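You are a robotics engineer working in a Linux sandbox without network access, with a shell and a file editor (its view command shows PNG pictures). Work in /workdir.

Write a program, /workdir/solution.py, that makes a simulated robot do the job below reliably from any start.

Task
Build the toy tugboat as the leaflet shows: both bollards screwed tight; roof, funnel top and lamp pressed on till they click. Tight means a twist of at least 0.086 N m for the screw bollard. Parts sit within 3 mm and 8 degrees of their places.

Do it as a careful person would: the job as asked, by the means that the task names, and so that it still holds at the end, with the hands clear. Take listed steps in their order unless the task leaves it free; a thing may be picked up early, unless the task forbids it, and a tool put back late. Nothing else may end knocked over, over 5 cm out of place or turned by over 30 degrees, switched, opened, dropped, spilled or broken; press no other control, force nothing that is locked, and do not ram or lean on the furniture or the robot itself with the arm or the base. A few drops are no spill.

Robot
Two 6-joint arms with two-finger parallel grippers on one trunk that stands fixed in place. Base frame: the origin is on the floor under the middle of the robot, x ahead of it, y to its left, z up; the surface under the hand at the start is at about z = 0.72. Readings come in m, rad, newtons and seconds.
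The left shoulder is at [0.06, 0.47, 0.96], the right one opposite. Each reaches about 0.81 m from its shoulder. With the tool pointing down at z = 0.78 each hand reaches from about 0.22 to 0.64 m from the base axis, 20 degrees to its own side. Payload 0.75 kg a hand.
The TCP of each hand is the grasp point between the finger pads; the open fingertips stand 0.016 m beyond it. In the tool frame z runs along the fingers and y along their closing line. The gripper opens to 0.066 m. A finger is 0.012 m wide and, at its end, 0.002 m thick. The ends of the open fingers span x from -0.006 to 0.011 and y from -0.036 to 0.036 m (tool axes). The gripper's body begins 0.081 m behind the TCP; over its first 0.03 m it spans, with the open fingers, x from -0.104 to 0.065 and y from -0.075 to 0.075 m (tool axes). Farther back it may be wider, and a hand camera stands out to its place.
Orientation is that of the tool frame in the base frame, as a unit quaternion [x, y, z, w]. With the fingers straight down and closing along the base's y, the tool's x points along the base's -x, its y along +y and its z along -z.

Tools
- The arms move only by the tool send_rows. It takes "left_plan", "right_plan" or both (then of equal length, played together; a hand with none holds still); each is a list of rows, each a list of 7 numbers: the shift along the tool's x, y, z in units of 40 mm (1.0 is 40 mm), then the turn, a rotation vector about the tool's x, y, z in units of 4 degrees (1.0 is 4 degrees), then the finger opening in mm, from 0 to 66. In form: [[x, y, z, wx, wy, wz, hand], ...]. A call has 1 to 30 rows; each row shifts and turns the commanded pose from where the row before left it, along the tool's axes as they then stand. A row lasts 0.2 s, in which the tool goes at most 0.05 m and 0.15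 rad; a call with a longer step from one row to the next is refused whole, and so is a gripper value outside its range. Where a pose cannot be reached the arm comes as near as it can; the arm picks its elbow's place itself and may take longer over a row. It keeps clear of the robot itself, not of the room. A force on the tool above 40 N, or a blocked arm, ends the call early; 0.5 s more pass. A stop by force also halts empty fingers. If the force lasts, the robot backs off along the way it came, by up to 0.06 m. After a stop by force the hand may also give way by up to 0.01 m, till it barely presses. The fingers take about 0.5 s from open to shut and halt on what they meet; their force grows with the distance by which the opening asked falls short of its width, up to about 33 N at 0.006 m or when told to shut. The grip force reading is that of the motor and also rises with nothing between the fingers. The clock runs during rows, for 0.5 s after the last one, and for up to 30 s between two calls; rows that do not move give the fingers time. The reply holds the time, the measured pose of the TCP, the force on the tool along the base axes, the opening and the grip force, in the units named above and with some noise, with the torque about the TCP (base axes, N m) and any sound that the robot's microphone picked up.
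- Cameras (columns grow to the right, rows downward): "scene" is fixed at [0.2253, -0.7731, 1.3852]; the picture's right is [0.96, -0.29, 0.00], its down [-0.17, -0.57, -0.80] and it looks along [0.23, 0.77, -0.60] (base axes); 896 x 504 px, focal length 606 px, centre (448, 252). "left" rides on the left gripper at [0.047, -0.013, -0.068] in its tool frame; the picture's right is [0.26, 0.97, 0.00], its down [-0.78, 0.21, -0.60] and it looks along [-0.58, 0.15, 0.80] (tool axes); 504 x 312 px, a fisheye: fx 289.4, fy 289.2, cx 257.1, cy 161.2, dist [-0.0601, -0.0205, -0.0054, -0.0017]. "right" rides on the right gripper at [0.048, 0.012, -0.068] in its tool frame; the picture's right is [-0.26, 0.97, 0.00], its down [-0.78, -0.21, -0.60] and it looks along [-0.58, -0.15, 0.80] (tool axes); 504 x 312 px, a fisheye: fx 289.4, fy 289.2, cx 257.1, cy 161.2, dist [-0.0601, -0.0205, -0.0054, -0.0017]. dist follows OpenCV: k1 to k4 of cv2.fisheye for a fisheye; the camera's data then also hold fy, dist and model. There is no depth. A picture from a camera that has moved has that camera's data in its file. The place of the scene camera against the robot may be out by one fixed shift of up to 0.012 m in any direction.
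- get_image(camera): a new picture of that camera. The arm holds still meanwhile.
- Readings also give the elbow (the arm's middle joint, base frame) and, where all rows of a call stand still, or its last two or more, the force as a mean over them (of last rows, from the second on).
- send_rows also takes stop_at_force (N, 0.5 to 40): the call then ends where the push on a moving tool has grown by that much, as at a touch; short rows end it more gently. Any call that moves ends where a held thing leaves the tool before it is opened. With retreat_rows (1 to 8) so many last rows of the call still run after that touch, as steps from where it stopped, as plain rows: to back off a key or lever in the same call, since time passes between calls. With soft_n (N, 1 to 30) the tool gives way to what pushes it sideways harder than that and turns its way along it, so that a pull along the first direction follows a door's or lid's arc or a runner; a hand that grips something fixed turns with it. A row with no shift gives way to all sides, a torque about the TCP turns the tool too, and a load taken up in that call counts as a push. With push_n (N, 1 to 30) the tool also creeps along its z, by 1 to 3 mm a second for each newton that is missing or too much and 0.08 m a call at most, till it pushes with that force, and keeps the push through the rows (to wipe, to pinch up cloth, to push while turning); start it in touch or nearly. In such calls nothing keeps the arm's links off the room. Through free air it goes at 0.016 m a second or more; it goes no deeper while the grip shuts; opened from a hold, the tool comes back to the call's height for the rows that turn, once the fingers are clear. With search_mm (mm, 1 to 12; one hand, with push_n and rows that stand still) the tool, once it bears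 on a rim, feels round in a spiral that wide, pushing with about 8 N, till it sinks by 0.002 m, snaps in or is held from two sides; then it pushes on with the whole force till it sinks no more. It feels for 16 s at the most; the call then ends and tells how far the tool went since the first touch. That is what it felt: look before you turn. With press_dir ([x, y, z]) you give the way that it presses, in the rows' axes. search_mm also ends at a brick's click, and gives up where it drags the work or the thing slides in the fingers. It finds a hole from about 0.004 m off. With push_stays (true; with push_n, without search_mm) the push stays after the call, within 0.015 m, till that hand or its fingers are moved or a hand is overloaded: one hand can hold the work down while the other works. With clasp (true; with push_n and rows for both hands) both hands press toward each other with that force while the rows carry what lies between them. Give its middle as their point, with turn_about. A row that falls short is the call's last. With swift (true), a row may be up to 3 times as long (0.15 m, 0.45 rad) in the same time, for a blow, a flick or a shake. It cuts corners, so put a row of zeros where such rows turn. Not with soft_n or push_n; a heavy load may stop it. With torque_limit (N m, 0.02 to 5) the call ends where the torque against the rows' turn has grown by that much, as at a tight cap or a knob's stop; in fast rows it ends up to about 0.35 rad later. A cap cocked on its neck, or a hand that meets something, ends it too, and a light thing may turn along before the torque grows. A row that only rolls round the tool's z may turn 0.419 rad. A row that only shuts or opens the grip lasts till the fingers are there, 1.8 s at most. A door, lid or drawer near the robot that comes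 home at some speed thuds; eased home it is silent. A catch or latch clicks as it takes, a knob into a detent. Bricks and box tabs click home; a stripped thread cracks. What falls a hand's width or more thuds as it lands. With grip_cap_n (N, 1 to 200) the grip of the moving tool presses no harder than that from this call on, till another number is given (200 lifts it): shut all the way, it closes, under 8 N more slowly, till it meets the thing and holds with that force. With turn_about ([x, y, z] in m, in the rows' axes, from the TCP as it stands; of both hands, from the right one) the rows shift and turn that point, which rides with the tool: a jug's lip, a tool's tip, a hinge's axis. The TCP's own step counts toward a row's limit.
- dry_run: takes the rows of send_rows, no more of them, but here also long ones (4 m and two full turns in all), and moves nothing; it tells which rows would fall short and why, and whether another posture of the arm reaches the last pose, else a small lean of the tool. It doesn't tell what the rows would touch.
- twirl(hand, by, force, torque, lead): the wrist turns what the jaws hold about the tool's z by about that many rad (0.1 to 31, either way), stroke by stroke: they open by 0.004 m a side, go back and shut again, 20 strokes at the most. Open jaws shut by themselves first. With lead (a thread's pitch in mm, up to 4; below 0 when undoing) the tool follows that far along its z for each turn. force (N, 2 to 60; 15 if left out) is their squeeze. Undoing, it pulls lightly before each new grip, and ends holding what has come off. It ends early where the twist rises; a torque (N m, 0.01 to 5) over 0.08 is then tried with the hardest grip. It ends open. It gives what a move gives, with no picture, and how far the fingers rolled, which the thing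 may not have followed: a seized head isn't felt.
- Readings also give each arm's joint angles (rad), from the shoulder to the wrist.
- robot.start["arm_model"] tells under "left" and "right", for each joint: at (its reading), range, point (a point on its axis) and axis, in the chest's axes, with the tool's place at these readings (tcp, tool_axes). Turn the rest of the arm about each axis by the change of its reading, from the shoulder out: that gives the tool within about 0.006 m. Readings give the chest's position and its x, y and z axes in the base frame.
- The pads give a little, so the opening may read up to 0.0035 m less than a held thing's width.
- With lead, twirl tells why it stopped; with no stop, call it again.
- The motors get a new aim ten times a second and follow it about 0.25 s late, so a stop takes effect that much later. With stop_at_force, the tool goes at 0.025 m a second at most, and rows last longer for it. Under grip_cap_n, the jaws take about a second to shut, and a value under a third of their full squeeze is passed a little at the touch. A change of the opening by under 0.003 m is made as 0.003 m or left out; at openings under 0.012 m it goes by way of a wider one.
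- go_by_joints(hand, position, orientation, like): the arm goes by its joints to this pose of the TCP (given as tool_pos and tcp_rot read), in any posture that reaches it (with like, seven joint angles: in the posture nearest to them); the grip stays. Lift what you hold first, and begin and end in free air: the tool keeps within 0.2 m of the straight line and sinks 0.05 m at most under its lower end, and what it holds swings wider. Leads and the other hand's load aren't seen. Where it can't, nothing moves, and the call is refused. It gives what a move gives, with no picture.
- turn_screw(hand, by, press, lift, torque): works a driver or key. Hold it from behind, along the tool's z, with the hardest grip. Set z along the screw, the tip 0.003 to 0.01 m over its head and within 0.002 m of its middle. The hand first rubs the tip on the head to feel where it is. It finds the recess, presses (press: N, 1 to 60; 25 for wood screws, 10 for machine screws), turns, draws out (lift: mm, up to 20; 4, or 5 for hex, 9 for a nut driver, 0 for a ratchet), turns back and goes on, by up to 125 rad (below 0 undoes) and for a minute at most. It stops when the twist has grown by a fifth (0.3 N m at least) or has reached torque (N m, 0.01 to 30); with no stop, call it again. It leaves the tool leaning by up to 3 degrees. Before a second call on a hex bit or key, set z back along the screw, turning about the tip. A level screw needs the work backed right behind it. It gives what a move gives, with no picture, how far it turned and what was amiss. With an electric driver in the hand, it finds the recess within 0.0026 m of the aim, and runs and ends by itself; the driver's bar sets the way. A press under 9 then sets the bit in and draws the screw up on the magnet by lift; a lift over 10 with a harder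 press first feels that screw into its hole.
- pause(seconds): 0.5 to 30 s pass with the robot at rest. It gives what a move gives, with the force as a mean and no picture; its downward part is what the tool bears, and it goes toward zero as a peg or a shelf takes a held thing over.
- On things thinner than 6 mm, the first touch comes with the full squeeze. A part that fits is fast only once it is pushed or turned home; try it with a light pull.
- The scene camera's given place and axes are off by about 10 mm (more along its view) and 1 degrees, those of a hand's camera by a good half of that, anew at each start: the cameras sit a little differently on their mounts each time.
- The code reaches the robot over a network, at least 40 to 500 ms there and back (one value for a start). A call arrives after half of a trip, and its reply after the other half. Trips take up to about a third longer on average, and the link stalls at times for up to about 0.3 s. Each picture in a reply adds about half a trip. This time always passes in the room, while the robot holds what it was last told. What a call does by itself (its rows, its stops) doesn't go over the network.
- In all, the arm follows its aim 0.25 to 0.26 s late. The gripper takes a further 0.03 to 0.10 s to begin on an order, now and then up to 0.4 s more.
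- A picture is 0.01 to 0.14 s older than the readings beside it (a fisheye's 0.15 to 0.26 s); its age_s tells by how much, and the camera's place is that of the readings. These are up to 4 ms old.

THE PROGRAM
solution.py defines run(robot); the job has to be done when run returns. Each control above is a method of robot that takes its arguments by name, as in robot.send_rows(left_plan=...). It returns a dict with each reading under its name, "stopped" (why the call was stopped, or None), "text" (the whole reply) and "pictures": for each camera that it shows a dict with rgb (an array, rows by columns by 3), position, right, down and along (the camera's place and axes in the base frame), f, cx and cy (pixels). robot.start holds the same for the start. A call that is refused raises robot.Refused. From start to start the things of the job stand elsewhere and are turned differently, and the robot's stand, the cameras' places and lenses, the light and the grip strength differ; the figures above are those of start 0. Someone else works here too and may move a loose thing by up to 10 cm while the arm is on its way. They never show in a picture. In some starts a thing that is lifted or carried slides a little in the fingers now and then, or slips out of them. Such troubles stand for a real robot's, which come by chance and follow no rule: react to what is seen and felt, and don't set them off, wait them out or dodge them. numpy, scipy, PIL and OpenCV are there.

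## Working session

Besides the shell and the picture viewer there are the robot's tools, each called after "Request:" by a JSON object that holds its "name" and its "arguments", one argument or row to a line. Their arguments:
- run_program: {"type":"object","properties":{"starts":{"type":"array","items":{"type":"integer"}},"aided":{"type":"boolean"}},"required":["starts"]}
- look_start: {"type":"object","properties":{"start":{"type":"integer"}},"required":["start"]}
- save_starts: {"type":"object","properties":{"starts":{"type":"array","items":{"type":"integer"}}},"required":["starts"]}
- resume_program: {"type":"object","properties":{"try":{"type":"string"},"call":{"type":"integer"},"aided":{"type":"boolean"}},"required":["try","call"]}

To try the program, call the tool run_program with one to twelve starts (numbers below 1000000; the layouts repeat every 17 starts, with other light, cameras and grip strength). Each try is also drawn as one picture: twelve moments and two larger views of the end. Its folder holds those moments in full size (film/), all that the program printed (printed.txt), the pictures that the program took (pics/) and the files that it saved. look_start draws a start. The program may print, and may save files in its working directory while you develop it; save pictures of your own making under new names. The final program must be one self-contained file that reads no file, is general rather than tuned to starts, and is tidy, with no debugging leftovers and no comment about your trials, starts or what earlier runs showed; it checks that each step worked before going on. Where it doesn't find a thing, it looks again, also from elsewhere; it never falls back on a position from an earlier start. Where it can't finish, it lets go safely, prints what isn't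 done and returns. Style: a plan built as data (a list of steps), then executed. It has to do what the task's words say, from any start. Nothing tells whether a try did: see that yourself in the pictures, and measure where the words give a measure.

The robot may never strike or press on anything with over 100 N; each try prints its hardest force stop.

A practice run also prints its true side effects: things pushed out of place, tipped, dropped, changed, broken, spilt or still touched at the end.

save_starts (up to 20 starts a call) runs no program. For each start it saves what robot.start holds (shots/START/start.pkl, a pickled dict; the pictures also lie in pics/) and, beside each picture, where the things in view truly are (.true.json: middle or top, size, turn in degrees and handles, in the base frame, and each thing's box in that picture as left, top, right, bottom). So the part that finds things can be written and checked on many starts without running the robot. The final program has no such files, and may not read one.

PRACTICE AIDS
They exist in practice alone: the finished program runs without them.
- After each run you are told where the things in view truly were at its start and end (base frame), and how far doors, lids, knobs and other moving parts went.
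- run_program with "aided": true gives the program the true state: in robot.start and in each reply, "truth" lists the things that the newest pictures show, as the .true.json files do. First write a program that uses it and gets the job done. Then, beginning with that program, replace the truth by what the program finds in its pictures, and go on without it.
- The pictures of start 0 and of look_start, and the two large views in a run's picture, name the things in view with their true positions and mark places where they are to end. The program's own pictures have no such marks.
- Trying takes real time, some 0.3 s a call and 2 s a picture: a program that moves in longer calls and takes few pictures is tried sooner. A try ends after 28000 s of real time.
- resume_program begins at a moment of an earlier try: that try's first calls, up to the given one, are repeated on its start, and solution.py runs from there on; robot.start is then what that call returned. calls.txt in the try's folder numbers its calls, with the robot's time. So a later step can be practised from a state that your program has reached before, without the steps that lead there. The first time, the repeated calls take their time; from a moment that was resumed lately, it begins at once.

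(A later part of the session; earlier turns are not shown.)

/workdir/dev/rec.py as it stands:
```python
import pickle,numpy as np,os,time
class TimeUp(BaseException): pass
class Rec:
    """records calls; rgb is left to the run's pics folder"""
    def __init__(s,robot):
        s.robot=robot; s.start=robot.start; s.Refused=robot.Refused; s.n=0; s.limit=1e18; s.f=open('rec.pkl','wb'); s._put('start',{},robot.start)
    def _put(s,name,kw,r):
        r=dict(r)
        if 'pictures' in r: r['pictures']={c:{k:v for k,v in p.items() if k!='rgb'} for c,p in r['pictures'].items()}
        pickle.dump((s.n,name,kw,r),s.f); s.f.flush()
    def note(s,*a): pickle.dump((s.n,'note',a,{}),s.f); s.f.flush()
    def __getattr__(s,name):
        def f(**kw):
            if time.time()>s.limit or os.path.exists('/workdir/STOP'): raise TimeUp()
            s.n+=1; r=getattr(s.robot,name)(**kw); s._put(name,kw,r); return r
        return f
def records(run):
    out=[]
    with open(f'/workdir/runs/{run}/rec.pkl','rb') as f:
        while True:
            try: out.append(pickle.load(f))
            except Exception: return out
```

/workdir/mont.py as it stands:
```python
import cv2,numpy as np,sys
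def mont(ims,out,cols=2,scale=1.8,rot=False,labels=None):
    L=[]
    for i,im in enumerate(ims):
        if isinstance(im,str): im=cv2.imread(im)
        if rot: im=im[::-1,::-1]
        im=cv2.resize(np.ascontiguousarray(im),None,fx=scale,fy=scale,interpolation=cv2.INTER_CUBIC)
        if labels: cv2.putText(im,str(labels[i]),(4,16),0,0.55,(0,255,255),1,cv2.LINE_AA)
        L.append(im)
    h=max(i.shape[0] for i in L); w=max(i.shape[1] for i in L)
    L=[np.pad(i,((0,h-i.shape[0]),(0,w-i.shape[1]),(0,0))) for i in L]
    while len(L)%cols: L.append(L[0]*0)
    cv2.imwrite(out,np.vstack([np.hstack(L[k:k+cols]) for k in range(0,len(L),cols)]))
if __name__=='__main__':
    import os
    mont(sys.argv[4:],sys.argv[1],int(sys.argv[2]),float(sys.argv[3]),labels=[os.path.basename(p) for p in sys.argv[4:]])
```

```bash
cd /workdir; grep -n "^LAMP\|^MAST\|^PENNANT\|^ROOF_PLATE\|^FUNNEL_TOP" -A5 src/parts.py | head -60; sed -n 1,197p src/plan.py
```

```text
196:FUNNEL_TOP = Kind("funnel top", Shape().turned([(15.77, 0), (15.77, 16.6), (12.5, 16.6), (12.5, 12.4)], "black"),
197-                  ROUND, [Pinch((0, 0, 9), 31.5)], [ON_SIDE, OVER], hollow=12.5)
198-WHEELHOUSE = Kind("wheelhouse", house_shape(), 2, [Pinch((0, 0, 21), 47.8), Pinch((0, 0, 21), 42.0, (90,))], [ON_SIDE, ON_EDGE, OVER])
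199:ROOF_PLATE = Kind("roof", Shape().box((-22.8, 22.8), (-25.75, 25.75), (0, ROOF), "blue").tube(7.3, 10.6, ROOF, 22.3, "blue"), 2,
200-                  [Pinch((0, 0, 7.5), 51.5), Pinch((0, 0, 7.5), 45.6, (90,)), Pinch((0, 0, 17.5), 21.2, ANY_WAY[:12], 3.0)],
201-                  [OVER, ON_SIDE, ON_EDGE, rot_y(2.37), rot_x(2.48)])
202:MAST = Kind("mast", Shape().turned([(7, 0), (7, 26), (3.64, 26), (3.64, 57.2), (2.24, 57.2), (2.24, 65.2), (1, 66.7)], "white"),
203-            ROUND, [Pinch((0, 0, 19.5), 14.0)], [ON_SIDE])
204:PENNANT = Kind("pennant", Shape().tube(4.15, 7, 0, 17.6, "green").prism([(6.5, 0.3), (31.7, 9), (6.5, 17.5)], -1, 1, "green",
205-                                                                      spot(rot=ON_EDGE)),
206-               1, [Pinch((0, 0, 9.5), 14.0, (0, 180)), Pinch((0, 0, 9.5), 14.0, (-30, -15, 15, 30, 150, 165, 195, 210), 1.0),
207-                   Pinch((0, 0, 13.5), 14.0, (-45, -30, 0, 30, 45, 135, 150, 180, 210, 225), 3.0),
208-                   *(Pinch((0, side * out, 8.8), 14.0, (80, 90, 100), out) for side in (-1, 1) for out in (3.5, 5, 6.5))],
209-               [rot_y(0.19) @ ON_EDGE], True, swivels=True)
210:LAMP = Kind("lamp", lamp_shape(), ROUND, [Pinch((0, 0, 9.5), 14.4), Pinch((0, 0, 10.2), 20.3, (), 4.0)], [ON_SIDE])
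211-WHEEL = Kind("paddle wheel", wheel_shape(), 2, [Pinch((0, 0, 15), 45.2), Pinch((0, 19, 0), 46.2, (90, 270), 8.0)], [rot_x(1.08)], rolls=True)
212-
213-KIT = [CABIN_BOX, WHEEL, WHEELHOUSE, ROOF_PLATE, WEIGHT, WEIGHT, FUNNEL_TOP, RED_RING, RED_RING, WHITE_RING, LIFE_RING,
214-       LIFE_RING, BARREL, BARREL, BOLLARD, BOLLARD, MAST, PENNANT, LAMP]
from bench import *
# ---------------------------------------------------------------- choosing grips

FINGER_TOLL = np.array([np.inf, 14, 6, 2, 0.7, 0.2, 0])
PALM_TOLL = np.array([np.inf, np.inf, 30, 10, 4, 1, 0])
RELAY_TOLL, CRAMPED, SWING_STEP = 7.0, 10.0, 0.13
STROKES = ((40 * MM, 7 * MM, 0.0), (40 * MM, 5 * MM, 1.5), (22 * MM, 3.3 * MM, 5.0))
FINGER_END = np.concatenate([np.linspace(*FINGERS[1].vertices[edge], 100) for edge in FINGERS[1].edges[FINGERS[1].sharp]])
FINGER_END = FINGER_END[np.unique(np.round(FINGER_END / (0.5 * MM)), axis=0, return_index=True)[1]]
FINGER_END = FINGER_END[FINGER_END[:, 2] > 0]
PUSH_TURNS = Rotation.from_euler("ZYZ", np.random.default_rng(0).uniform((-1.2, 2.0, -np.pi), (1.2, np.pi, np.pi), (90000, 3))).as_matrix()
PICK_GAP, RELEASE_GAP, PICK_RISE = 4 * MM, 2 * MM, 30 * MM


def strain(arm, tools):
    """The toll for holding the tool in some poses; it grows near the ends of the joints' travel and near poses that failed."""
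    joints = arm.joints_at(tools)
    near = np.stack([(joints[..., 1] - 1.12) / 0.11, (0.75 - joints[..., 2]) / 0.39, (0.7 - joints[..., 4]) / 0.44,
                     (joints[..., 4] - 1.7) / 0.4, (np.abs(joints[..., 3]) - 1.3) / 1.1, (np.abs(joints[..., 5]) - 2.2) / 0.75], -1)
    toll = 4 * (np.maximum(near, 0) ** 2).sum(-1) + 3 * (1 + tools[..., 2, 2]) + 0.05 * joints[..., 5] ** 2
    for pose in arm.shunned:
        close = np.linalg.norm(tools[..., :2, 3] - pose[:2, 3], axis=-1) < 0.02
        toll += 4 * close * np.exp(-((tools[..., :3, :3] - pose[:3, :3]) ** 2).sum((-1, -2)) / 0.2)
    return np.where(((joints > JOINT_LOW) & (joints < JOINT_HIGH)).all(-1), toll, np.inf)


class Grips:
    """Ways to hold a part: poses of the tool in the part's frame, each with a width and a toll."""

    def __init__(self, kind, given=None):
        given = given or [(tool, pinch.width, pinch.toll) for pinch in kind.pinches for tool in pinch.tools]
        self.kind, self.twins = kind, np.array(kind.twins)
        self.tools, self.widths, self.tolls = map(np.array, zip(*given))

    def possible(self, pose):
        """The pairs of a twin and a grip in which the hand comes from above and keeps clear of the part itself."""
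        part = Part(self.kind, frame(rot=pose[:3, :3]))
        tools = part.pose @ self.twins[:, None] @ self.tools
        roll = np.abs(tools[..., 2, 1])
        twin, grip = np.nonzero((tools[..., 2, 2] < -0.2) & (roll < (0.36 if self.kind.repeats == ROUND else 0.75)))
        alone = Ground([part], floor=-1, corner=(-0.17, -0.17), size=(340, 340))
        toll = self.tolls[grip] + 25 * np.maximum(roll[twin, grip] - 0.13, 0)
        for width in np.unique(self.widths[grip]):
            some = self.widths[grip] == width
            poses = tools[twin[some], grip[some]]
            gap, grazing = (2 * PICK_GAP, 30) if np.abs(poses[:, 2, 1]).min() > 0.25 else (PICK_GAP, np.inf)
            palm = np.concatenate([PALM_POINTS, PALM_POINTS * (1, -1, 1), paired(KNUCKLE_POINTS, width + 2 * gap)])
            toll[some] += PALM_TOLL[alone.room(poses, palm)] + np.where(alone.room(poses, paired(FINGER_POINTS, width + 2 * gap)), 0, grazing)
        keep = np.isfinite(toll)
        return twin[keep], grip[keep], toll[keep]


class Station:
    """A part's pose, with the least toll and the best twin for each arm and grip there."""

    def __init__(self, arms, grips, pose, rise=PICK_RISE, gap=PICK_GAP, possible=None):
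        self.arms, self.grips, self.pose, self.gap = arms, grips, pose, gap
        self.twin, self.grip, toll = possible or grips.possible(pose)
        self.tools = pose @ grips.twins[self.twin] @ grips.tools[self.grip]
        self.tolls = np.array([toll + (strain(arm, self.tools) + strain(arm, lifted(self.tools, rise))) / 2 for arm in arms])

    def among(self, ground):
        """Add the toll for coming near other things."""
        for arm, tolls in zip(self.arms, self.tolls):
            for width in np.unique(self.grips.widths):
                some, opening = np.isfinite(tolls) & (self.grips.widths[self.grip] == width), width + 2 * self.gap
                tolls[some] += FINGER_TOLL[ground.room(self.tools[some], paired(FINGER_POINTS, opening))]
                some &= np.isfinite(tolls)
                tolls[some] += PALM_TOLL[ground.room(self.tools[some], palm_points(arm, opening))]
        return self

    @property
    def least(self):
        least = np.full((len(self.arms), len(self.grips.tools)), np.inf)
        for row, tolls in zip(least, self.tolls):
            np.minimum.at(row, self.grip, tolls)
        return least

    def best_twin(self, arm, grip):
        return self.grips.twins[self.twin[np.where(self.grip == grip, self.tolls[arm], np.inf).argmin()]]


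class Move:
    """One carry of a part: by which arm, in which grip, and to which spot on the board if not to its seat."""

    def __init__(self, part, start, end, relay=None, extra=0.0):
        tolls = start.least + end.least
        arm, grip = np.unravel_index(tolls.argmin(), tolls.shape)
        self.part, self.relay, self.toll = part, relay, tolls.min() + extra
        if np.isfinite(self.toll):
            self.arm, self.width = start.arms[arm], start.grips.widths[grip]
            self.tool = start.best_twin(arm, grip) @ start.grips.tools[grip]


def free_spots(bench, ground, kind, rest):
    """Poses in which a part, lying as in `rest`, can be put down on the board with room around it."""
    on_end = abs(rest[2, 2]) > 0.9
    yaws = np.radians(np.arange(0, 360 / kind.repeats if on_end else 360, 30))
    rest = frame(rot=rest[:3, :3])
    rest = shifted(rest, -UP * carry(rest, kind.shape.vertices)[:, 2].min())
    places = [frame((x, y, 0), rot_z(yaw)) for x in np.arange(-0.28, 0.281, 0.035) for y in np.arange(-0.15, 0.151, 0.03) for yaw in yaws]
    places = np.array(places) @ rest
    corners = np.array(list(np.ndindex(2, 2, 2))) * (kind.shape.high - kind.shape.low) + kind.shape.low
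    placed = corners @ places[:, :3, :3].transpose(0, 2, 1) + places[:, None, :3, 3]
    poses = bench.board.pose @ places[(np.abs(placed[..., :2]) < BOARD.shape.high[:2] - 8 * MM).all((1, 2))]
    for spot in bench.blocked:
        poses = poses[np.linalg.norm(poses[:, :2, 3] - spot[:2], axis=1) > 0.03]
    return poses[ground.room(lifted(poses, 0.014), kind.shape.skin(7 * MM)) == AMPLE]


def best_spot(bench, ground, grips, arms, rests, toll_of, limit=np.inf):
    """The spot on the board for which `toll_of` its station is least."""
    stations = []
    for rest in rests:
        possible = grips.possible(rest)
        stations += [Station(arms, grips, pose, possible=possible) for pose in free_spots(bench, ground, grips.kind, rest)]
    bounds, best = [toll_of(station) for station in stations], (limit, None)
    for index in np.argsort(bounds)[:60]:
        if bounds[index] < best[0] - 0.5:
            best = min(best, (toll_of(stations[index].among(ground)), stations[index]), key=lambda pair: pair[0])
    return best[1]


def pick_toll(bench, part, ground):
    return Station(bench.arms, Grips(part.kind), part.pose).among(ground).least.min()


def plan_move(bench, part, seat, rise, coming=()):
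    """The best next move of a part toward its seat: straight there, or to a spot where it can be gripped anew.

    With parts that are `coming` before it, the move is to a spot that they leave within reach."""
    grips, ground, arms = Grips(part.kind), bench.ground(part), bench.arms
    later = bench.ground(part, coming=coming) if coming else ground
    start, end = Station(arms, grips, part.pose).among(ground), Station(arms, grips, seat, rise, RELEASE_GAP).among(later)
    move, first, last = Move(part, start, end, extra=np.inf if coming else 0.0), start.least, end.least
    limit = move.toll - RELAY_TOLL
    if limit > first.min() + last.min() + 1:
        rests = [rest for rest in part.kind.rests if rest[2, 2] > 0.9 or abs(rest[2, 2]) < 0.1 and not part.upright]
        for onward in (lambda least: (least + last).min(), lambda least: 50 + np.minimum(least.min(1), 9).sum()):
            spot = best_spot(bench, later, grips, arms, rests, lambda spot: (spot.least + first).min() + onward(spot.least), limit)
            if spot is not None:
                return Move(part, start, spot, spot.pose, RELAY_TOLL + onward(spot.least))
    return move


def plan_turn(bench, part, seat):
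    """A grip in which a part can be turned on the spot toward a seat's heading, and by what share of the way."""
    grips, ground = Grips(part.kind), bench.ground(part)
    start, angle, choices = Station(bench.arms, grips, part.pose).among(ground), wrap(heading(seat) - heading(part.pose)), []
    for share in (1, 0.6, 0.3):
        end = Station(bench.arms, grips, spun(part.pose, angle * share, part.pose[:3, 3])).among(ground)
        choices.append((Move(part, start, end, extra=10 / share + 4 * abs(angle) * share), share))
    move, share = min(choices, key=lambda choice: choice[0].toll)
    if not np.isfinite(move.toll):
        raise Setback(f"the {part.kind.name} cannot be turned")
    return move, share


def push_ends(bench, part, coming):
    """The shifts along the board that take a part to where it is easier to grip, with their tolls, the best first."""
    ground, later, grips = bench.ground(part), bench.ground(part, coming=coming), Grips(part.kind)
    skin, ends = part.shape.skin(4 * MM), []
    poses = [spun(part.pose, turn, part.middle) for turn in ((0,) if part.kind.repeats == ROUND and part.upright else (-0.25, 0.25))]
    possible = [grips.possible(pose) for pose in poses]

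    def toll_at(shift, ground):
        return max(Station(bench.arms, grips, shifted(pose, shift), possible=ways).among(ground).least.min()
                   for pose, ways in zip(poses, possible))

    def on_board(shift):
        return (np.abs(carry(inverse(bench.board.pose), part.middle + shift)) < BOARD.shape.high - 0.01)[:2].all()

    limit = toll_at(np.zeros(3), later) - 3
    for way in (rot_z(angle)[:, 0] for angle in np.radians(range(0, 360, 10))):
        before = np.inf
        for length in np.arange(0.02, 0.17, 0.015):
            room = ground.room(np.array([shifted(part.pose, way * gone + UP * 3 * MM) for gone in np.arange(0, length, 0.005)]), skin)
            if room.min() < min(room[0], 3) or on_board(0) and not on_board(way * length):
                break
            toll = toll_at(way * length, later)
            if coming and toll > RELAY_TOLL:
                toll = min(toll, toll_at(way * length, ground) + RELAY_TOLL)
            if toll < limit:
                ends.append((max(toll, min(before, toll + 10)) + 40 * length, way * length))
            if max(toll, before) < 3:
                break
            before = toll
    return sorted(ends, key=lambda end: end[0])[:8]


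def stirs(bench, part):
    """Short shifts that only serve to make a part lie otherwise, with tolls that favour open ground within easy reach."""
    shifts = np.array([rot_z(angle) @ (0.035, 0, 0) for angle in np.radians(range(0, 360, 30))])
    depths = bench.ground(part).depth(np.array([shifted(part.pose, shift) for shift in shifts]), part.shape.skin(4 * MM))
    beyond = np.min([np.abs(np.hypot(*(part.middle + shifts - arm.base[:3, 3]).T[:2]) - 0.48) for arm in bench.arms], 0)
    return sorted(zip(300 * depths + 100 * beyond, shifts), key=lambda end: end[0])
```

```bash
cd /workdir; awk '$1>=880 && $1<=985' runs/041_start322/log.txt | cut -c1-170 | head -130; cd dev; python3 - <<'EOF'
from harness import *
from rec import records
for n,name,kw,r in records('041_start322'):
    if name!='note' and 925<=n<=935:
        print(n,name,[(x['name'],x.get('centre'),x.get('tilt')) for x in r.get('truth',[]) if any(k in x['name'] for k in('lamp','mast'))])
EOF
```

```text
 880     steer 1.50 0.00 [1.0 1.0 -2.1] 1.43 owed 2.43 F [3.1 2.5 3.1]
 881     steer 1.50 0.00 [0.7 -0.2 -2.3] 0.73 owed 3.73 F [3.8 3.0 3.3]
 881   put True -2.27 0.51
 883   opened 30.30 30.30 [-0.0 -0.1 0.2]
 885   sits? [105.7 105.2 109.5 104.2] 1.03 4.25 1.69 None/boat/[-0.6 0.1 -0.2] o0885
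 889   sits? [106.8 105.6 107.2 104.9] 0.43 0.59 1.30 None/boat/[-0.2 0.4 -0.2] o0889
 889 time pennant 1811 real 2552 cpu 169
 889 == saved pennant
 889 STEP lamp
 889 lamp right tilt -35.00 toll 2.84 
 892   look 1.00 trim [0.6 0.6 -1.0 -0.1 0.0 0.1] part 1.32/108 [-0.0 3.3 -0.1 0.1 -0.0 -0.0] None/boat/[-0.2 0.4 -0.2] o0892
 894     steer 10.00 0.00 [0.7 1.8 4.1] 1.98 owed 0.00 F [-1.1 -1.9 1.6]
 895     steer 3.06 0.00 [-1.3 0.9 1.4] 1.58 owed 0.45 F [-2.4 -2.0 0.7]
 896     steer 0.00 0.00 [1.4 0.7 1.5] 1.64 owed 0.45 F [-1.0 -1.8 0.3]
 897   gripped 13.40 14.40 2.28 1.09
 898     in hand 3 0.56 [0.8 0.1 -0.0 -0.0 -0.0 0.6]
 898   look 1.00 trim [0.9 0.6 -0.9 -0.1 0.1 0.1] host None/boat/[-0.2 0.4 -0.2] o0898
 899   low route 25 [45.8 45.8 49.9 59.5 73.0 94.6 94.6 94.9 124.8 160.4 196.3 228.1 238.4]
 902     in hand 1 0.54 [0.0 -0.1 0.3 0.1 -0.1 -0.0]
 902     in hand 7 0.58 [0.7 -0.2 -0.3 -0.1 -6.4 -0.0]
 902     slid? 0.04 2.23
 902   look 0.68 trim [0.4 0.3 0.2 -0.0 0.0 -0.1] host [-0.0 0.0 0.1 -0.0 -0.0 0.0]/boat/[-0.2 0.5 -0.2] o0902
 904     in hand 1 0.54 [-0.0 -0.0 0.0 0.1 -0.1 -0.0]
 904     in hand 7 0.60 [0.1 -0.1 -0.2 -0.0 -2.7 -0.0]
 904     slid? 0.06 0.95
 904   look 0.54 trim [0.3 0.2 0.3 -0.0 0.0 -0.1] host [0.0 0.0 0.0 -0.0 -0.0 -0.0]/boat/[-0.4 0.2 -0.4] o0904
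 905     steer 0.00 0.00 [0.6 -1.4 14.3] 1.53 owed 0.00 F [-0.5 -0.7 0.4]
 906     steer 0.00 0.00 [0.6 -0.5 13.8] 0.75 owed 0.00 F [-1.7 -0.7 0.7]
 907     steer 0.00 0.00 [0.4 -0.6 13.3] 0.75 owed 0.00 F [-0.1 -0.5 0.2]
 908     steer 0.00 0.00 [0.4 -0.6 13.1] 0.74 owed 0.00 F [-0.1 -0.3 -0.2]
 909     steer 0.00 0.00 [0.1 0.2 12.7] 0.19 owed 0.00 F [0.2 1.1 1.1]
 910     steer 6.00 0.00 [-0.5 -0.9 7.1] 1.00 owed 0.41 F [-1.8 -3.1 1.2]
 911     steer 4.97 0.00 [0.2 -0.2 7.1] 0.28 owed 5.38 F [-1.7 -2.3 3.3]
 912     steer 1.00 3.00 [1.2 1.2 7.2] 1.68 owed 6.38 F [0.8 0.5 4.5]
 913     steer 1.00 4.00 [0.8 0.2 7.2] 0.81 owed 7.36 F [-0.5 -0.2 5.2]
 913   put False 7.22 0.81
 916     in hand 1 0.63 [-0.0 -0.0 -0.0 -0.0 -0.1 0.0]
 916     in hand 7 0.66 [0.2 -0.0 -0.3 0.0 -2.4 -0.0]
 916     slid? 0.03 0.81
 916   look 0.53 trim [0.5 0.2 0.4 -0.0 0.0 -0.1] host [-0.0 0.0 0.0 -0.0 -0.1 -0.0]/boat/[-0.3 0.0 -0.4] o0916
 917     steer 0.00 0.00 [-0.4 0.3 14.4] 0.52 owed 0.00 F [2.3 2.8 -1.3]
 918     steer 0.00 0.00 [-0.9 0.3 14.4] 0.92 owed 0.00 F [1.0 3.2 -0.5]
 919     steer 0.00 0.00 [0.2 0.9 16.6] 0.93 owed 0.00 F [1.4 2.7 -1.4]
 920     steer 0.00 0.00 [-0.6 -1.9 15.1] 1.98 owed 0.00 F [1.6 1.9 -1.0]
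 921     steer 0.00 0.00 [0.3 -0.4 16.8] 0.51 owed 0.00 F [0.6 1.7 -0.6]
 922     steer 6.00 0.00 [-0.9 0.8 7.3] 1.19 owed 0.00 F [-0.6 -0.2 1.5]
 923     steer 5.58 0.00 [-0.4 0.2 7.1] 0.45 owed 5.38 F [-2.6 -3.2 4.3]
 924     steer 1.00 3.00 [-0.5 2.0 7.0] 2.09 owed 6.29 F [-0.2 -1.4 4.5]
 925     steer 1.00 4.00 [-0.3 1.6 6.9] 1.68 owed 7.17 F [-1.6 -1.0 7.0]
 925   put False 6.87 1.68
 928     in hand 1 0.60 [0.0 -0.0 0.0 0.1 -0.0 -0.0]
 928     in hand 7 0.61 [-1.8 -0.1 0.4 0.3 1.4 0.0]
 928     slid? 0.01 1.05
 928   look 0.52 trim [0.6 0.2 0.6 -0.0 0.1 -0.1] host [0.0 0.0 0.0 -0.0 0.1 -0.0]/boat/[-0.3 -0.0 -0.5] o0928
 929     steer 0.00 0.00 [0.7 -1.0 15.2] 1.24 owed 0.00 F [-0.1 0.7 -0.7]
 930     steer 0.00 0.00 [1.5 0.5 16.5] 1.56 owed 0.00 F [0.7 2.0 -0.9]
 931     steer 0.00 0.00 [-0.1 -0.7 14.5] 0.73 owed 0.00 F [-1.0 0.0 -0.7]
 932     steer 0.00 0.00 [0.5 -0.1 15.6] 0.57 owed 0.00 F [1.2 1.9 -1.0]
 933     steer 0.00 0.00 [0.3 0.1 15.5] 0.28 owed 0.00 F [1.3 2.3 -1.0]
 934     steer 6.00 0.00 [0.5 -0.5 6.4] 0.70 owed 0.00 F [-1.2 -1.1 4.8]
 935     steer 4.73 0.00 [1.6 -0.7 6.8] 1.76 owed 4.73 F [-2.8 -2.6 5.1]
 936     steer 1.00 3.00 [2.2 0.6 6.6] 2.27 owed 5.52 F [-1.3 -3.0 6.3]
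 937     steer 1.00 4.00 [1.5 0.3 6.7] 1.53 owed 6.52 F [-2.3 -1.5 7.8]
 937   put False 6.67 1.53
 940     in hand 1 0.58 [-0.0 -0.0 0.0 0.1 -0.1 -0.0]
 940     in hand 7 0.63 [0.1 -0.0 -0.2 0.1 -2.1 -0.0]
 940     slid? 0.04 0.68
 940   look 0.55 trim [0.7 0.2 0.7 -0.0 0.1 -0.2] host [-0.0 -0.0 -0.0 -0.0 0.0 -0.0]/boat/[-0.5 0.0 -0.5] o0940
 941     steer 0.00 0.00 [-0.8 0.7 17.9] 1.04 owed 0.00 F [2.2 3.2 -0.1]
 942     steer 0.00 0.00 [-0.7 -0.9 18.2] 1.16 owed 0.00 F [1.3 1.6 -1.0]
 943     steer 0.00 0.00 [0.3 -0.1 20.1] 0.30 owed 0.00 F [1.0 2.1 -1.1]
 944     steer 6.00 0.00 [-1.3 -0.1 8.7] 1.26 owed 0.00 F [0.1 -0.4 0.1]
 945     steer 6.00 0.00 [-1.1 -0.6 6.5] 1.23 owed 3.80 F [-1.6 -2.0 3.2]
 946     steer 1.50 0.00 [-0.7 -0.2 6.5] 0.77 owed 5.30 F [-1.9 -3.4 5.3]
 947     steer 1.00 3.00 [-0.1 2.1 6.8] 2.11 owed 6.30 F [-0.2 -2.0 7.1]
 948     steer 1.00 4.00 [-0.8 0.7 6.5] 1.11 owed 6.95 F [-1.8 -1.5 6.2]
 948   put False 6.45 1.11
 951     in hand 1 0.60 [-0.0 0.0 -0.0 0.1 -0.1 -0.0]
 951     in hand 7 0.61 [0.7 -0.0 -0.5 0.1 -5.5 -0.0]
 951     slid? 0.01 1.84
 951   look 0.54 trim [0.9 0.1 0.7 -0.0 0.1 -0.2] host [-0.0 -0.0 -0.1 0.0 0.0 0.0]/boat/[-0.7 0.0 -0.6] o0951
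 952     steer 0.00 0.00 [2.0 -0.4 18.5] 2.00 owed 0.00 F [-0.3 0.1 -1.6]
 953     steer 0.00 0.00 [2.3 0.6 20.6] 2.42 owed 0.00 F [-0.3 -0.5 -1.2]
 954     steer 0.00 0.00 [0.6 0.2 19.4] 0.64 owed 0.00 F [-0.6 0.2 -1.1]
 955     steer 0.00 0.00 [0.2 1.0 19.5] 1.05 owed 0.00 F [0.7 2.2 -0.4]
 956     steer 0.00 0.00 [0.1 1.0 19.8] 1.04 owed 0.00 F [2.2 2.5 -1.7]
 957     steer 6.00 0.00 [0.6 0.6 11.6] 0.87 owed 0.00 F [-0.8 -0.3 0.9]
 958     steer 6.00 0.00 [-0.6 0.7 6.6] 0.98 owed 0.93 F [-1.7 -2.6 2.6]
 959     steer 3.95 0.00 [0.7 1.7 6.3] 1.85 owed 4.63 F [0.3 -0.2 3.5]
 960     steer 1.00 3.00 [1.5 0.9 6.5] 1.80 owed 5.63 F [0.4 1.2 3.4]
 961     steer 1.00 4.00 [0.9 0.4 6.4] 0.96 owed 6.59 F [0.7 0.8 6.1]
 961   put False 6.43 0.96
 964     in hand 1 0.57 [-0.0 -0.0 0.0 0.1 -0.1 0.0]
 964     in hand 7 0.61 [0.2 -0.0 -0.2 0.1 -2.9 0.0]
 964     slid? 0.04 0.94
 964   look 0.64 trim [1.0 0.3 0.9 -0.0 0.1 -0.2] host [0.0 -0.0 0.0 -0.0 -0.1 0.0]/boat/[-0.4 -0.1 -0.7] o0964
 965     steer 0.00 0.00 [-0.8 0.5 15.5] 0.88 owed 0.00 F [2.2 2.4 -1.9]
 966     steer 0.00 0.00 [0.1 -0.2 17.0] 0.22 owed 0.00 F [2.5 3.8 -1.3]
 967     steer 6.00 0.00 [-1.3 0.1 6.0] 1.32 owed 0.00 F [-1.2 -2.9 2.7]
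 968     steer 4.25 0.00 [-0.3 0.8 5.8] 0.89 owed 4.10 F [-1.3 -1.4 5.0]
 969     steer 1.00 3.00 [-0.1 2.2 6.2] 2.19 owed 5.10 F [0.2 0.6 7.0]
 970     steer 1.00 4.00 [-1.3 1.7 6.3] 2.16 owed 6.10 F [0.1 0.4 4.6]
 970   put False 6.25 2.16
 973     in hand 1 0.61 [-0.0 0.0 0.0 0.1 -0.1 -0.0]
 973     in hand 7 0.61 [0.2 0.0 -0.2 0.2 -2.2 0.0]
 973     slid? 0.01 0.71
 973   look 0.50 trim [1.2 0.2 1.1 -0.0 0.2 -0.3] host [-0.0 -0.0 0.0 -0.0 -0.0 0.0]/boat/[-0.7 -0.1 -0.8] o0973
 974     steer 0.00 0.00 [1.8 1.9 20.8] 2.61 owed 0.00 F [2.4 3.6 -0.4]
 975     steer 0.00 0.00 [1.1 0.1 21.2] 1.13 owed 0.00 F [1.9 2.0 -0.8]
 976     steer 0.00 0.00 [0.6 -0.5 20.8] 0.81 owed 0.00 F [0.5 0.5 -1.0]
 977     steer 0.00 0.00 [0.4 0.2 20.9] 0.39 owed 0.00 F [2.4 2.7 0.4]
 978     steer 6.00 0.00 [-0.3 0.3 8.5] 0.38 owed 0.00 F [-0.2 -2.0 1.2]
 979     steer 6.00 0.00 [-0.1 -0.6 5.8] 0.55 owed 3.29 F [-1.4 -2.2 3.3]
 980     steer 1.50 0.00 [0.0 -0.4 5.8] 0.43 owed 4.78 F [-2.4 -2.2 3.6]
 981     steer 1.00 3.00 [2.6 0.8 6.0] 2.76 owed 5.78 F [-1.1 -1.2 4.6]
 982     steer 1.00 4.00 [2.2 -0.1 6.1] 2.20 owed 6.78 F [-0.5 -0.4 3.7]
 982   put False 6.12 2.20
 985     in hand 1 0.59 [-0.0 0.0 -0.0 0.2 -0.1 0.0]
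 985     in hand 7 0.63 [0.5 -0.0 -0.5 0.2 -6.3 0.0]
 985     slid? 0.04 2.06
 985   look 0.51 trim [1.0 0.3 1.1 -0.0 0.2 -0.3] host [0.0 -0.0 -0.0 0.0 0.0 -0.0]/boat/[-0.4 -0.1 -0.8] o0985
925 send_rows [('toy mast', [0.511, -0.003, 0.89], 1)]
926 send_rows [('toy mast', [0.511, -0.002, 0.89], 1)]
927 send_rows [('toy mast', [0.511, -0.003, 0.89], 0)]
928 get_image [('toy mast', [0.511, -0.003, 0.89], 0)]
929 send_rows [('toy mast', [0.511, -0.003, 0.89], 0)]
930 send_rows [('toy mast', [0.511, -0.003, 0.89], 0)]
931 send_rows [('toy mast', [0.511, -0.003, 0.89], 0)]
932 send_rows [('toy mast', [0.511, -0.003, 0.89], 0)]
933 send_rows [('toy mast', [0.511, -0.003, 0.89], 0)]
934 send_rows [('toy mast', [0.511, -0.003, 0.89], 0)]
935 send_rows [('toy mast', [0.511, -0.003, 0.89], 1)]
```

```bash
cd /workdir; python3 - <<'EOF'
import cv2,glob,numpy as np
fs=['runs/041_start322/o0898.jpg','runs/041_start322/o0904.jpg','runs/041_start322/o0928.jpg','runs/041_start322/o1120.jpg']
for f in fs: print(f,cv2.imread(f).shape)
EOF
python3 mont.py v/a.png 2 0.8 runs/041_start322/o0898.jpg runs/041_start322/o0904.jpg runs/041_start322/o0928.jpg runs/041_start322/o1120.jpg; grep -n "def lamp_shape" -A12 src/parts.py; ls runs/041_start322/pics | tail -5
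```

```text
runs/041_start322/o0898.jpg (624, 1008, 3)
runs/041_start322/o0904.jpg (624, 1008, 3)
runs/041_start322/o0928.jpg (624, 1008, 3)
runs/041_start322/o1120.jpg (624, 1008, 3)
101:def lamp_shape():
102-    dome = [(7.27, 8.7)] + [(7.27 * np.cos(a), 13.1 + 7.3 * np.sin(a)) for a in np.linspace(0, 1.4, 6)]
103-    return Shape().turned([(7.1, 0), (7.1, 8.7)], "orange").turned(dome, "amber", smooth=True)
104-
105-
106-def wheel_shape():
107-    shape, axle = Shape(), spot(rot=rot_x(QUARTER))
108-    for low in (-22.6, 19.4):
109-        shape.prism(polygon(25.0, 8), low, low + 3.2, "yellow", axle)
110-    for low in (-32.8, 22.6):
111-        shape.turned([(3.5, low), (3.5, low + 10.2)], "white", axle)
112-    for k in range(4):
113-        shape.box((-24.5, 24.5), (-19.4, 19.4), (-1, 1), "yellow", spot(rot=rot_y((k + 0.5) * np.pi / 4)))
966_right.png
978_right.json
978_right.png
990_right.json
990_right.png
```

View /workdir/v/a.png

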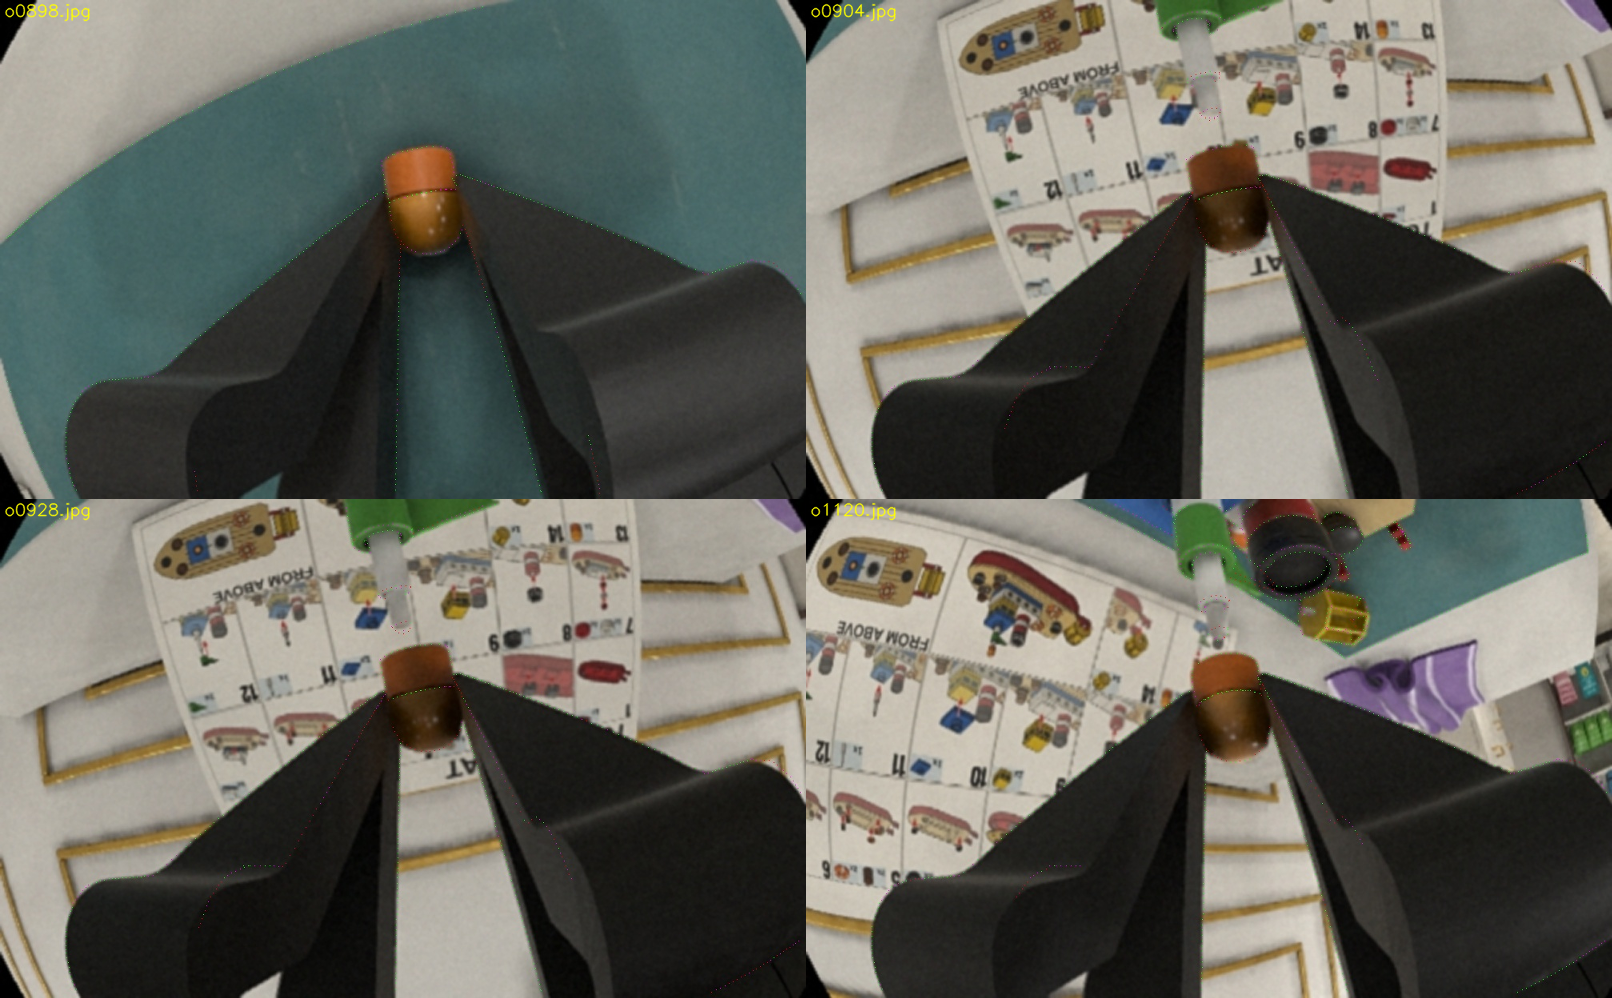

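```bash
cd /workdir; awk '$1>=1028 && $1<=1250' runs/041_start322/log.txt | grep -v "steer\|slid" | cut -c1-170 | head -70; sed -n 1,100p src/bench.py
```

```text
1028   put False 5.76 1.19
1028 !! setback lamp the lamp did not go in
1030   low route 11 [233414.6 190443.4 147628.0 6013.7 3480.3 2647.0]
1033     in hand 1 0.53 [0.0 0.0 0.0 -0.0 -0.1 0.0]
1033     in hand 7 0.68 [1.0 -0.0 -0.5 0.1 -4.8 0.0]
1033   look 0.98 trim [0.2 -0.6 -0.9 0.1 -0.2 0.0] host None/boat/[-0.9 0.2 -0.9] o1033
1035     in hand 1 0.40 [0.0 -0.1 0.0 0.1 -0.0 0.0]
1035     in hand 7 0.58 [0.6 -0.1 -0.6 0.3 -6.7 0.0]
1035   look 0.95 trim [0.3 -0.6 -0.8 0.1 -0.2 0.0] host None/boat/[-0.8 0.3 -0.7] o1035
1040   opened 30.40 30.40 [-0.3 -0.3 -0.2]
1042   look 0.76 trim [0.2 -0.5 -1.0 0.1 -0.3 0.0] part 1.17/108 [-0.3 0.5 0.0 -0.0 -0.0 0.0] None/boat/[-0.6 0.4 -0.6] o1042
1042 STEP lamp
1042 lamp right tilt 35.00 toll 1.61 
1045   look 0.73 trim [0.2 -0.6 -0.2 0.2 -0.1 0.1] part 1.03/117 [0.5 -0.2 0.0 -0.0 -0.0 0.0] None/boat/[-0.6 0.6 -0.4] o1045
1049   gripped 13.40 14.40 0.86 1.61
1050     in hand 3 0.51 [-3.4 -0.2 -0.1 -0.0 0.0 -0.0]
1050   look 0.86 trim [-0.0 -0.5 -0.2 0.1 -0.2 0.0] host None/boat/[-0.1 0.3 -0.4] o1050
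1051   low route 18 [63.9 112.2 134.2 155.9 177.6 199.8 222.1 236.6 239.2]
1054     in hand 1 0.65 [0.1 -0.1 -0.1 -0.0 0.2 0.0]
1054     in hand 7 0.66 [0.5 -0.0 -0.3 -0.1 0.8 0.0]
1054   look 0.83 trim [0.5 0.9 -0.4 -0.1 -0.2 0.0] host [0.1 0.3 0.0 -0.1 0.1 0.0]/boat/[-0.5 1.4 0.1] o1054
1056     in hand 1 0.64 [0.1 -0.0 -0.1 -0.1 0.1 0.0]
1056     in hand 7 0.64 [0.6 0.0 -0.4 -0.1 0.5 0.0]
1056   look 0.79 trim [0.3 1.1 -0.5 -0.1 -0.2 0.0] host [0.0 0.0 0.0 -0.1 0.0 0.0]/boat/[-0.6 1.4 0.2] o1056
1063   put False 7.34 1.16
1066     in hand 1 0.62 [0.1 -0.0 -0.0 -0.0 0.1 0.0]
1066     in hand 7 0.65 [0.5 0.0 -0.3 -0.1 0.3 0.0]
1066   look 0.81 trim [0.5 1.1 -0.4 -0.1 -0.1 -0.0] host [-0.1 -0.0 -0.0 -0.1 0.1 0.0]/boat/[-0.8 1.6 0.2] o1066
1076   put False 7.16 2.27
1079     in hand 1 0.63 [0.1 -0.0 -0.0 -0.0 0.1 0.0]
1079     in hand 7 0.64 [0.1 -0.0 -0.0 0.1 2.0 0.0]
1079   look 0.79 trim [0.4 1.2 -0.5 -0.1 -0.2 0.0] host [0.0 -0.1 -0.0 -0.0 0.0 -0.0]/boat/[-0.9 1.6 0.2] o1079
1088   put False 7.33 2.04
1091     in hand 1 0.68 [0.1 0.0 -0.1 -0.0 0.0 0.0]
1091     in hand 7 0.66 [0.2 0.0 -0.1 0.1 1.6 -0.1]
1091   look 0.85 trim [0.3 1.3 -0.4 -0.1 -0.2 0.0] host [0.1 -0.0 -0.0 -0.0 -0.0 -0.0]/boat/[-0.8 1.8 0.3] o1091
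1098   put False 7.11 1.34
1101     in hand 1 0.66 [0.1 -0.0 -0.0 -0.0 0.0 0.0]
1101     in hand 7 0.65 [0.6 0.0 -0.3 -0.0 0.0 0.0]
1101   look 0.91 trim [0.4 1.3 -0.4 -0.1 -0.2 0.0] host [-0.1 -0.1 0.0 -0.1 0.0 -0.0]/boat/[-1.0 1.8 0.2] o1101
1108   put False 6.98 1.77
1111     in hand 1 0.70 [0.1 0.0 -0.0 -0.0 0.0 0.0]
1111   look 0.90 trim [0.4 1.2 -0.4 -0.1 -0.1 0.0] host [-0.0 0.0 0.0 0.0 -0.1 -0.0]/boat/[-1.0 1.8 0.3] o1111
1117   put False 7.36 2.27
1120     in hand 1 0.68 [0.1 -0.0 -0.1 0.0 0.0 0.0]
1120     in hand 7 0.70 [0.7 0.0 -0.4 -0.0 -0.4 -0.0]
1120   look 0.83 trim [0.3 1.2 -0.3 -0.1 -0.2 0.0] host [0.0 -0.1 -0.0 0.0 0.0 0.0]/boat/[-1.1 1.8 0.3] o1120
1124   put False 7.17 0.86
1127     in hand 1 0.68 [0.0 0.0 -0.0 0.0 -0.0 0.0]
1127     in hand 7 0.70 [0.4 0.0 -0.2 0.1 -0.5 0.0]
1127   look 0.89 trim [0.4 1.2 -0.3 -0.1 -0.1 0.0] host [-0.0 -0.0 0.0 0.1 -0.1 0.0]/boat/[-1.2 1.9 0.2] o1127
1136   put False 7.05 1.59
1139     in hand 1 0.69 [0.0 -0.0 -0.0 0.0 -0.1 -0.0]
1139     in hand 7 0.71 [0.4 -0.0 -0.3 0.0 -1.0 -0.0]
1139   look 0.79 trim [0.3 1.2 -0.4 -0.1 -0.2 -0.0] host [0.1 0.2 0.0 -0.1 0.0 0.0]/boat/[-1.1 2.0 0.3] o1139
1148   put False 7.57 2.95
1151     in hand 1 0.68 [0.0 -0.0 -0.0 0.0 -0.1 -0.0]
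1151     in hand 7 0.69 [0.1 0.0 -0.1 0.0 0.3 0.0]
1151   look 0.83 trim [0.3 1.3 -0.4 -0.2 -0.1 0.0] host [-0.0 -0.0 0.0 -0.0 -0.1 0.0]/boat/[-1.2 2.0 0.3] o1151
1160   put False 7.33 3.14
1163     in hand 1 0.65 [-0.0 0.0 -0.0 0.1 -0.1 0.0]
1163     in hand 7 0.66 [0.2 0.0 -0.1 0.0 -1.1 0.0]
1163   look 0.91 trim [0.1 1.2 -0.5 -0.1 -0.2 0.0] host [0.0 -0.1 -0.0 -0.0 0.0 0.0]/boat/[-1.2 1.9 0.3] o1163
1170   put False 7.53 2.00
1170 !! setback lamp the lamp did not go in
1172   low route 18 [238.5 237.7 215.6 191.6 167.9 144.7 121.6 80.4 48.1]
1175     in hand 1 0.59 [0.0 -0.0 -0.1 0.1 -0.0 -0.0]
1175     in hand 7 0.69 [1.5 0.1 -0.9 0.2 -1.8 -0.0]
1175   look 0.74 trim [-0.3 -0.4 -0.1 0.1 -0.2 -0.0] host None/boat/[-1.4 1.8 0.2] o1175
1177     in hand 1 0.56 [0.0 0.1 0.0 -0.0 -0.1 -0.0]
from scene import *
# ---------------------------------------------------------------- what stands on the table

ROUGH = np.array([30 * MM, 30 * MM, 10 * MM, 0.04, 0.04, 0.3])
NEARBY = FLAT * (0.2, 0.2, 1, 1, 1, 0.3)
DRIFT = np.array([1.2 * MM] * 3 + [0.006] * 3)
OVERVIEWS = ((0.29, -5, 66), (0.33, 5, 30), (0.33, 5, 10), (0.38, 14, 66))
SURVEY = ((-0.1, 0.05), (0.07, 0.07), (0.04, 0.25), (-0.15, 0.25))
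BOARD_IN_HULL = frame((-0.018, -0.06, 0))
UNKNOWN = Part(Kind("unknown", Shape().box((0, 800), (-600, 600), (0, 90), "table")), frame((0.1, 0, BOARD_TOP)))
PLAIN, SURE, FAIR, LIKELY = 1.0, 0.9, 0.78, 0.68
NOTHING, END_FOR_END, OBLONG = np.zeros((0, 3)), frame(rot=rot_z(np.pi)), (DECK_PLATE, CABIN_BOX)


def overlap(one, other):
    """Whether the middle of either part lies within the other."""
    inside = [carry(inverse(a.pose), b.middle) for a, b in ((one, other), (other, one))]
    return any(((point > part.shape.low - 2 * MM) & (point < part.shape.high + 2 * MM)).all()
               for point, part in zip(inside, (one, other)) if part.shape.radius < 0.1)


def play(part):
    """How far a part may stand from where it is thought to be."""
    turn = 0.35 * MM / part.shape.radius
    if part.kind in (HULL, BOARD):
        return np.array([0.15 * MM] * 3 + [turn / 2] * 3)
    return np.array([0.5 * MM, 0.5 * MM, 0.3 * MM, turn, turn, turn]) * (1 if part.fitted else (1, 1, 0.7, 0.3, 0.3, 1))


def turn_about(shots, parts, part):
    """Take a part to lie end for end if it then suits the pictures plainly better; tells whether it does."""
    others = [other for other in parts if other is not part]
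    kept, turned = (Part(part.kind, pose) for pose in (part.pose, part.pose @ END_FOR_END))
    worths = [merit(shots, others, trial, NEARBY, (14, 8, 5, 3, 2))[0] for trial in (kept, turned)]
    note('  about?', part.kind.name, worths)  #DEV
    if worths[1] > worths[0] + 0.1:
        part.pose = turned.pose
    return part.pose is turned.pose


def suspects(layers, shots, known, kind, rest, count, usual):
    """Places where parts of this kind may lie in this way, flat as usual or leaning on something, each with its merit."""
    on_end, found = abs(kind.rests[rest][2, 2]) > 0.9, []
    turns = (0, np.pi) if kind.repeats == 1 or not on_end else (0, QUARTER) if kind.repeats == 2 else (0,)
    for score, pose in layers.guesses(kind, rest, count + 6):
        if score < 0.1 or len(found) > count and sum(worth > SURE for worth, _ in found) >= count:
            break
        parts = [Part(kind, spun(pose, turn, carry(pose, kind.shape.middle))) for turn in turns]
        trials = [(merit(nearest(shots, part.middle, 5), known, part, NEARBY)[0], part) for part in parts]
        worth, part = max(trials, key=lambda trial: trial[0])
        if 0.3 < worth < 1.05 and not usual:
            leaning = Part(kind, part.pose)
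            better = merit(nearest(shots, part.middle, 5), known, leaning, LEANING, (12, 8, 6, 5, 3, 2))[0] - 0.15
            worth, part = (better, leaning) if better > worth else (worth, part)
        found.append((worth, part))
    return found


def leaners(layers, shots, known, kind):
    """Places where a part of this kind may lie propped on something, each with its merit."""
    found, big = [], kind is DECK_PLATE
    for score, pose in sorted(propped(shots, known, layers, kind), key=lambda flock: -flock[0])[:4]:
        for way in (pose, pose @ END_FOR_END)[:(score > 10) * (2 if kind in OBLONG else 1)]:
            part = Part(kind, way)
            worth, count = merit(shots, known, part, LEANING * np.repeat([1 + 2 * big, 1], 3), (26, 20) * big + (14, 10, 6, 3, 2))
            found.append((worth - 0.15 - 0.2 * (count < 70), part))
    return found


class Bench:
    """All that is known of the things on the table, and the moves that serve to look at them."""

    def __init__(self, link):
        self.arms, self.parts, self.missing = link.arms, [], list(KIT)
        self.hull, self.board, self.leads, self.ghosts, self.blocked = None, None, [], [], []

    def loose(self, kind):
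        return [part for part in self.parts if part.kind is kind and not part.fitted]

    def leaflet_foot(self, along):
        """How far ahead the leaflet may begin at some places along the table: behind the hull, and behind any part that lies there."""
        x, y = self.hull.pose[:2, 3] + (0.14, 0.05) if self.hull else (0.6, 0)
        foot = np.where(np.abs(along - y) < 0.3, x, 1.0)
        for part in self.parts:
            if not part.fitted and part.middle[0] > x - 0.025:
                foot = np.maximum(foot, (part.middle[0] + part.shape.radius + 0.015) * (np.abs(along - part.middle[1]) < 0.08))
        return foot

    def ground(self, *without, wary=False, coming=()):
        """The free space; a wary one also keeps above anything that has not been found."""
        return Ground([part for part in self.parts if part not in without] + [UNKNOWN] * wary + list(coming), self.leaflet_foot)

    def travel(self, arm, joints, ground, load=NOTHING):
        """Take an arm, with the points of its load, to some joint angles; the other one makes way first."""
        other = self.arms[arm is self.arms[0]]
        if np.abs(other.joints - other.rest).max() > 0.1:
            self.park(other)
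        self.go(arm, joints, ground, load)

    def climb(self, arm):
```

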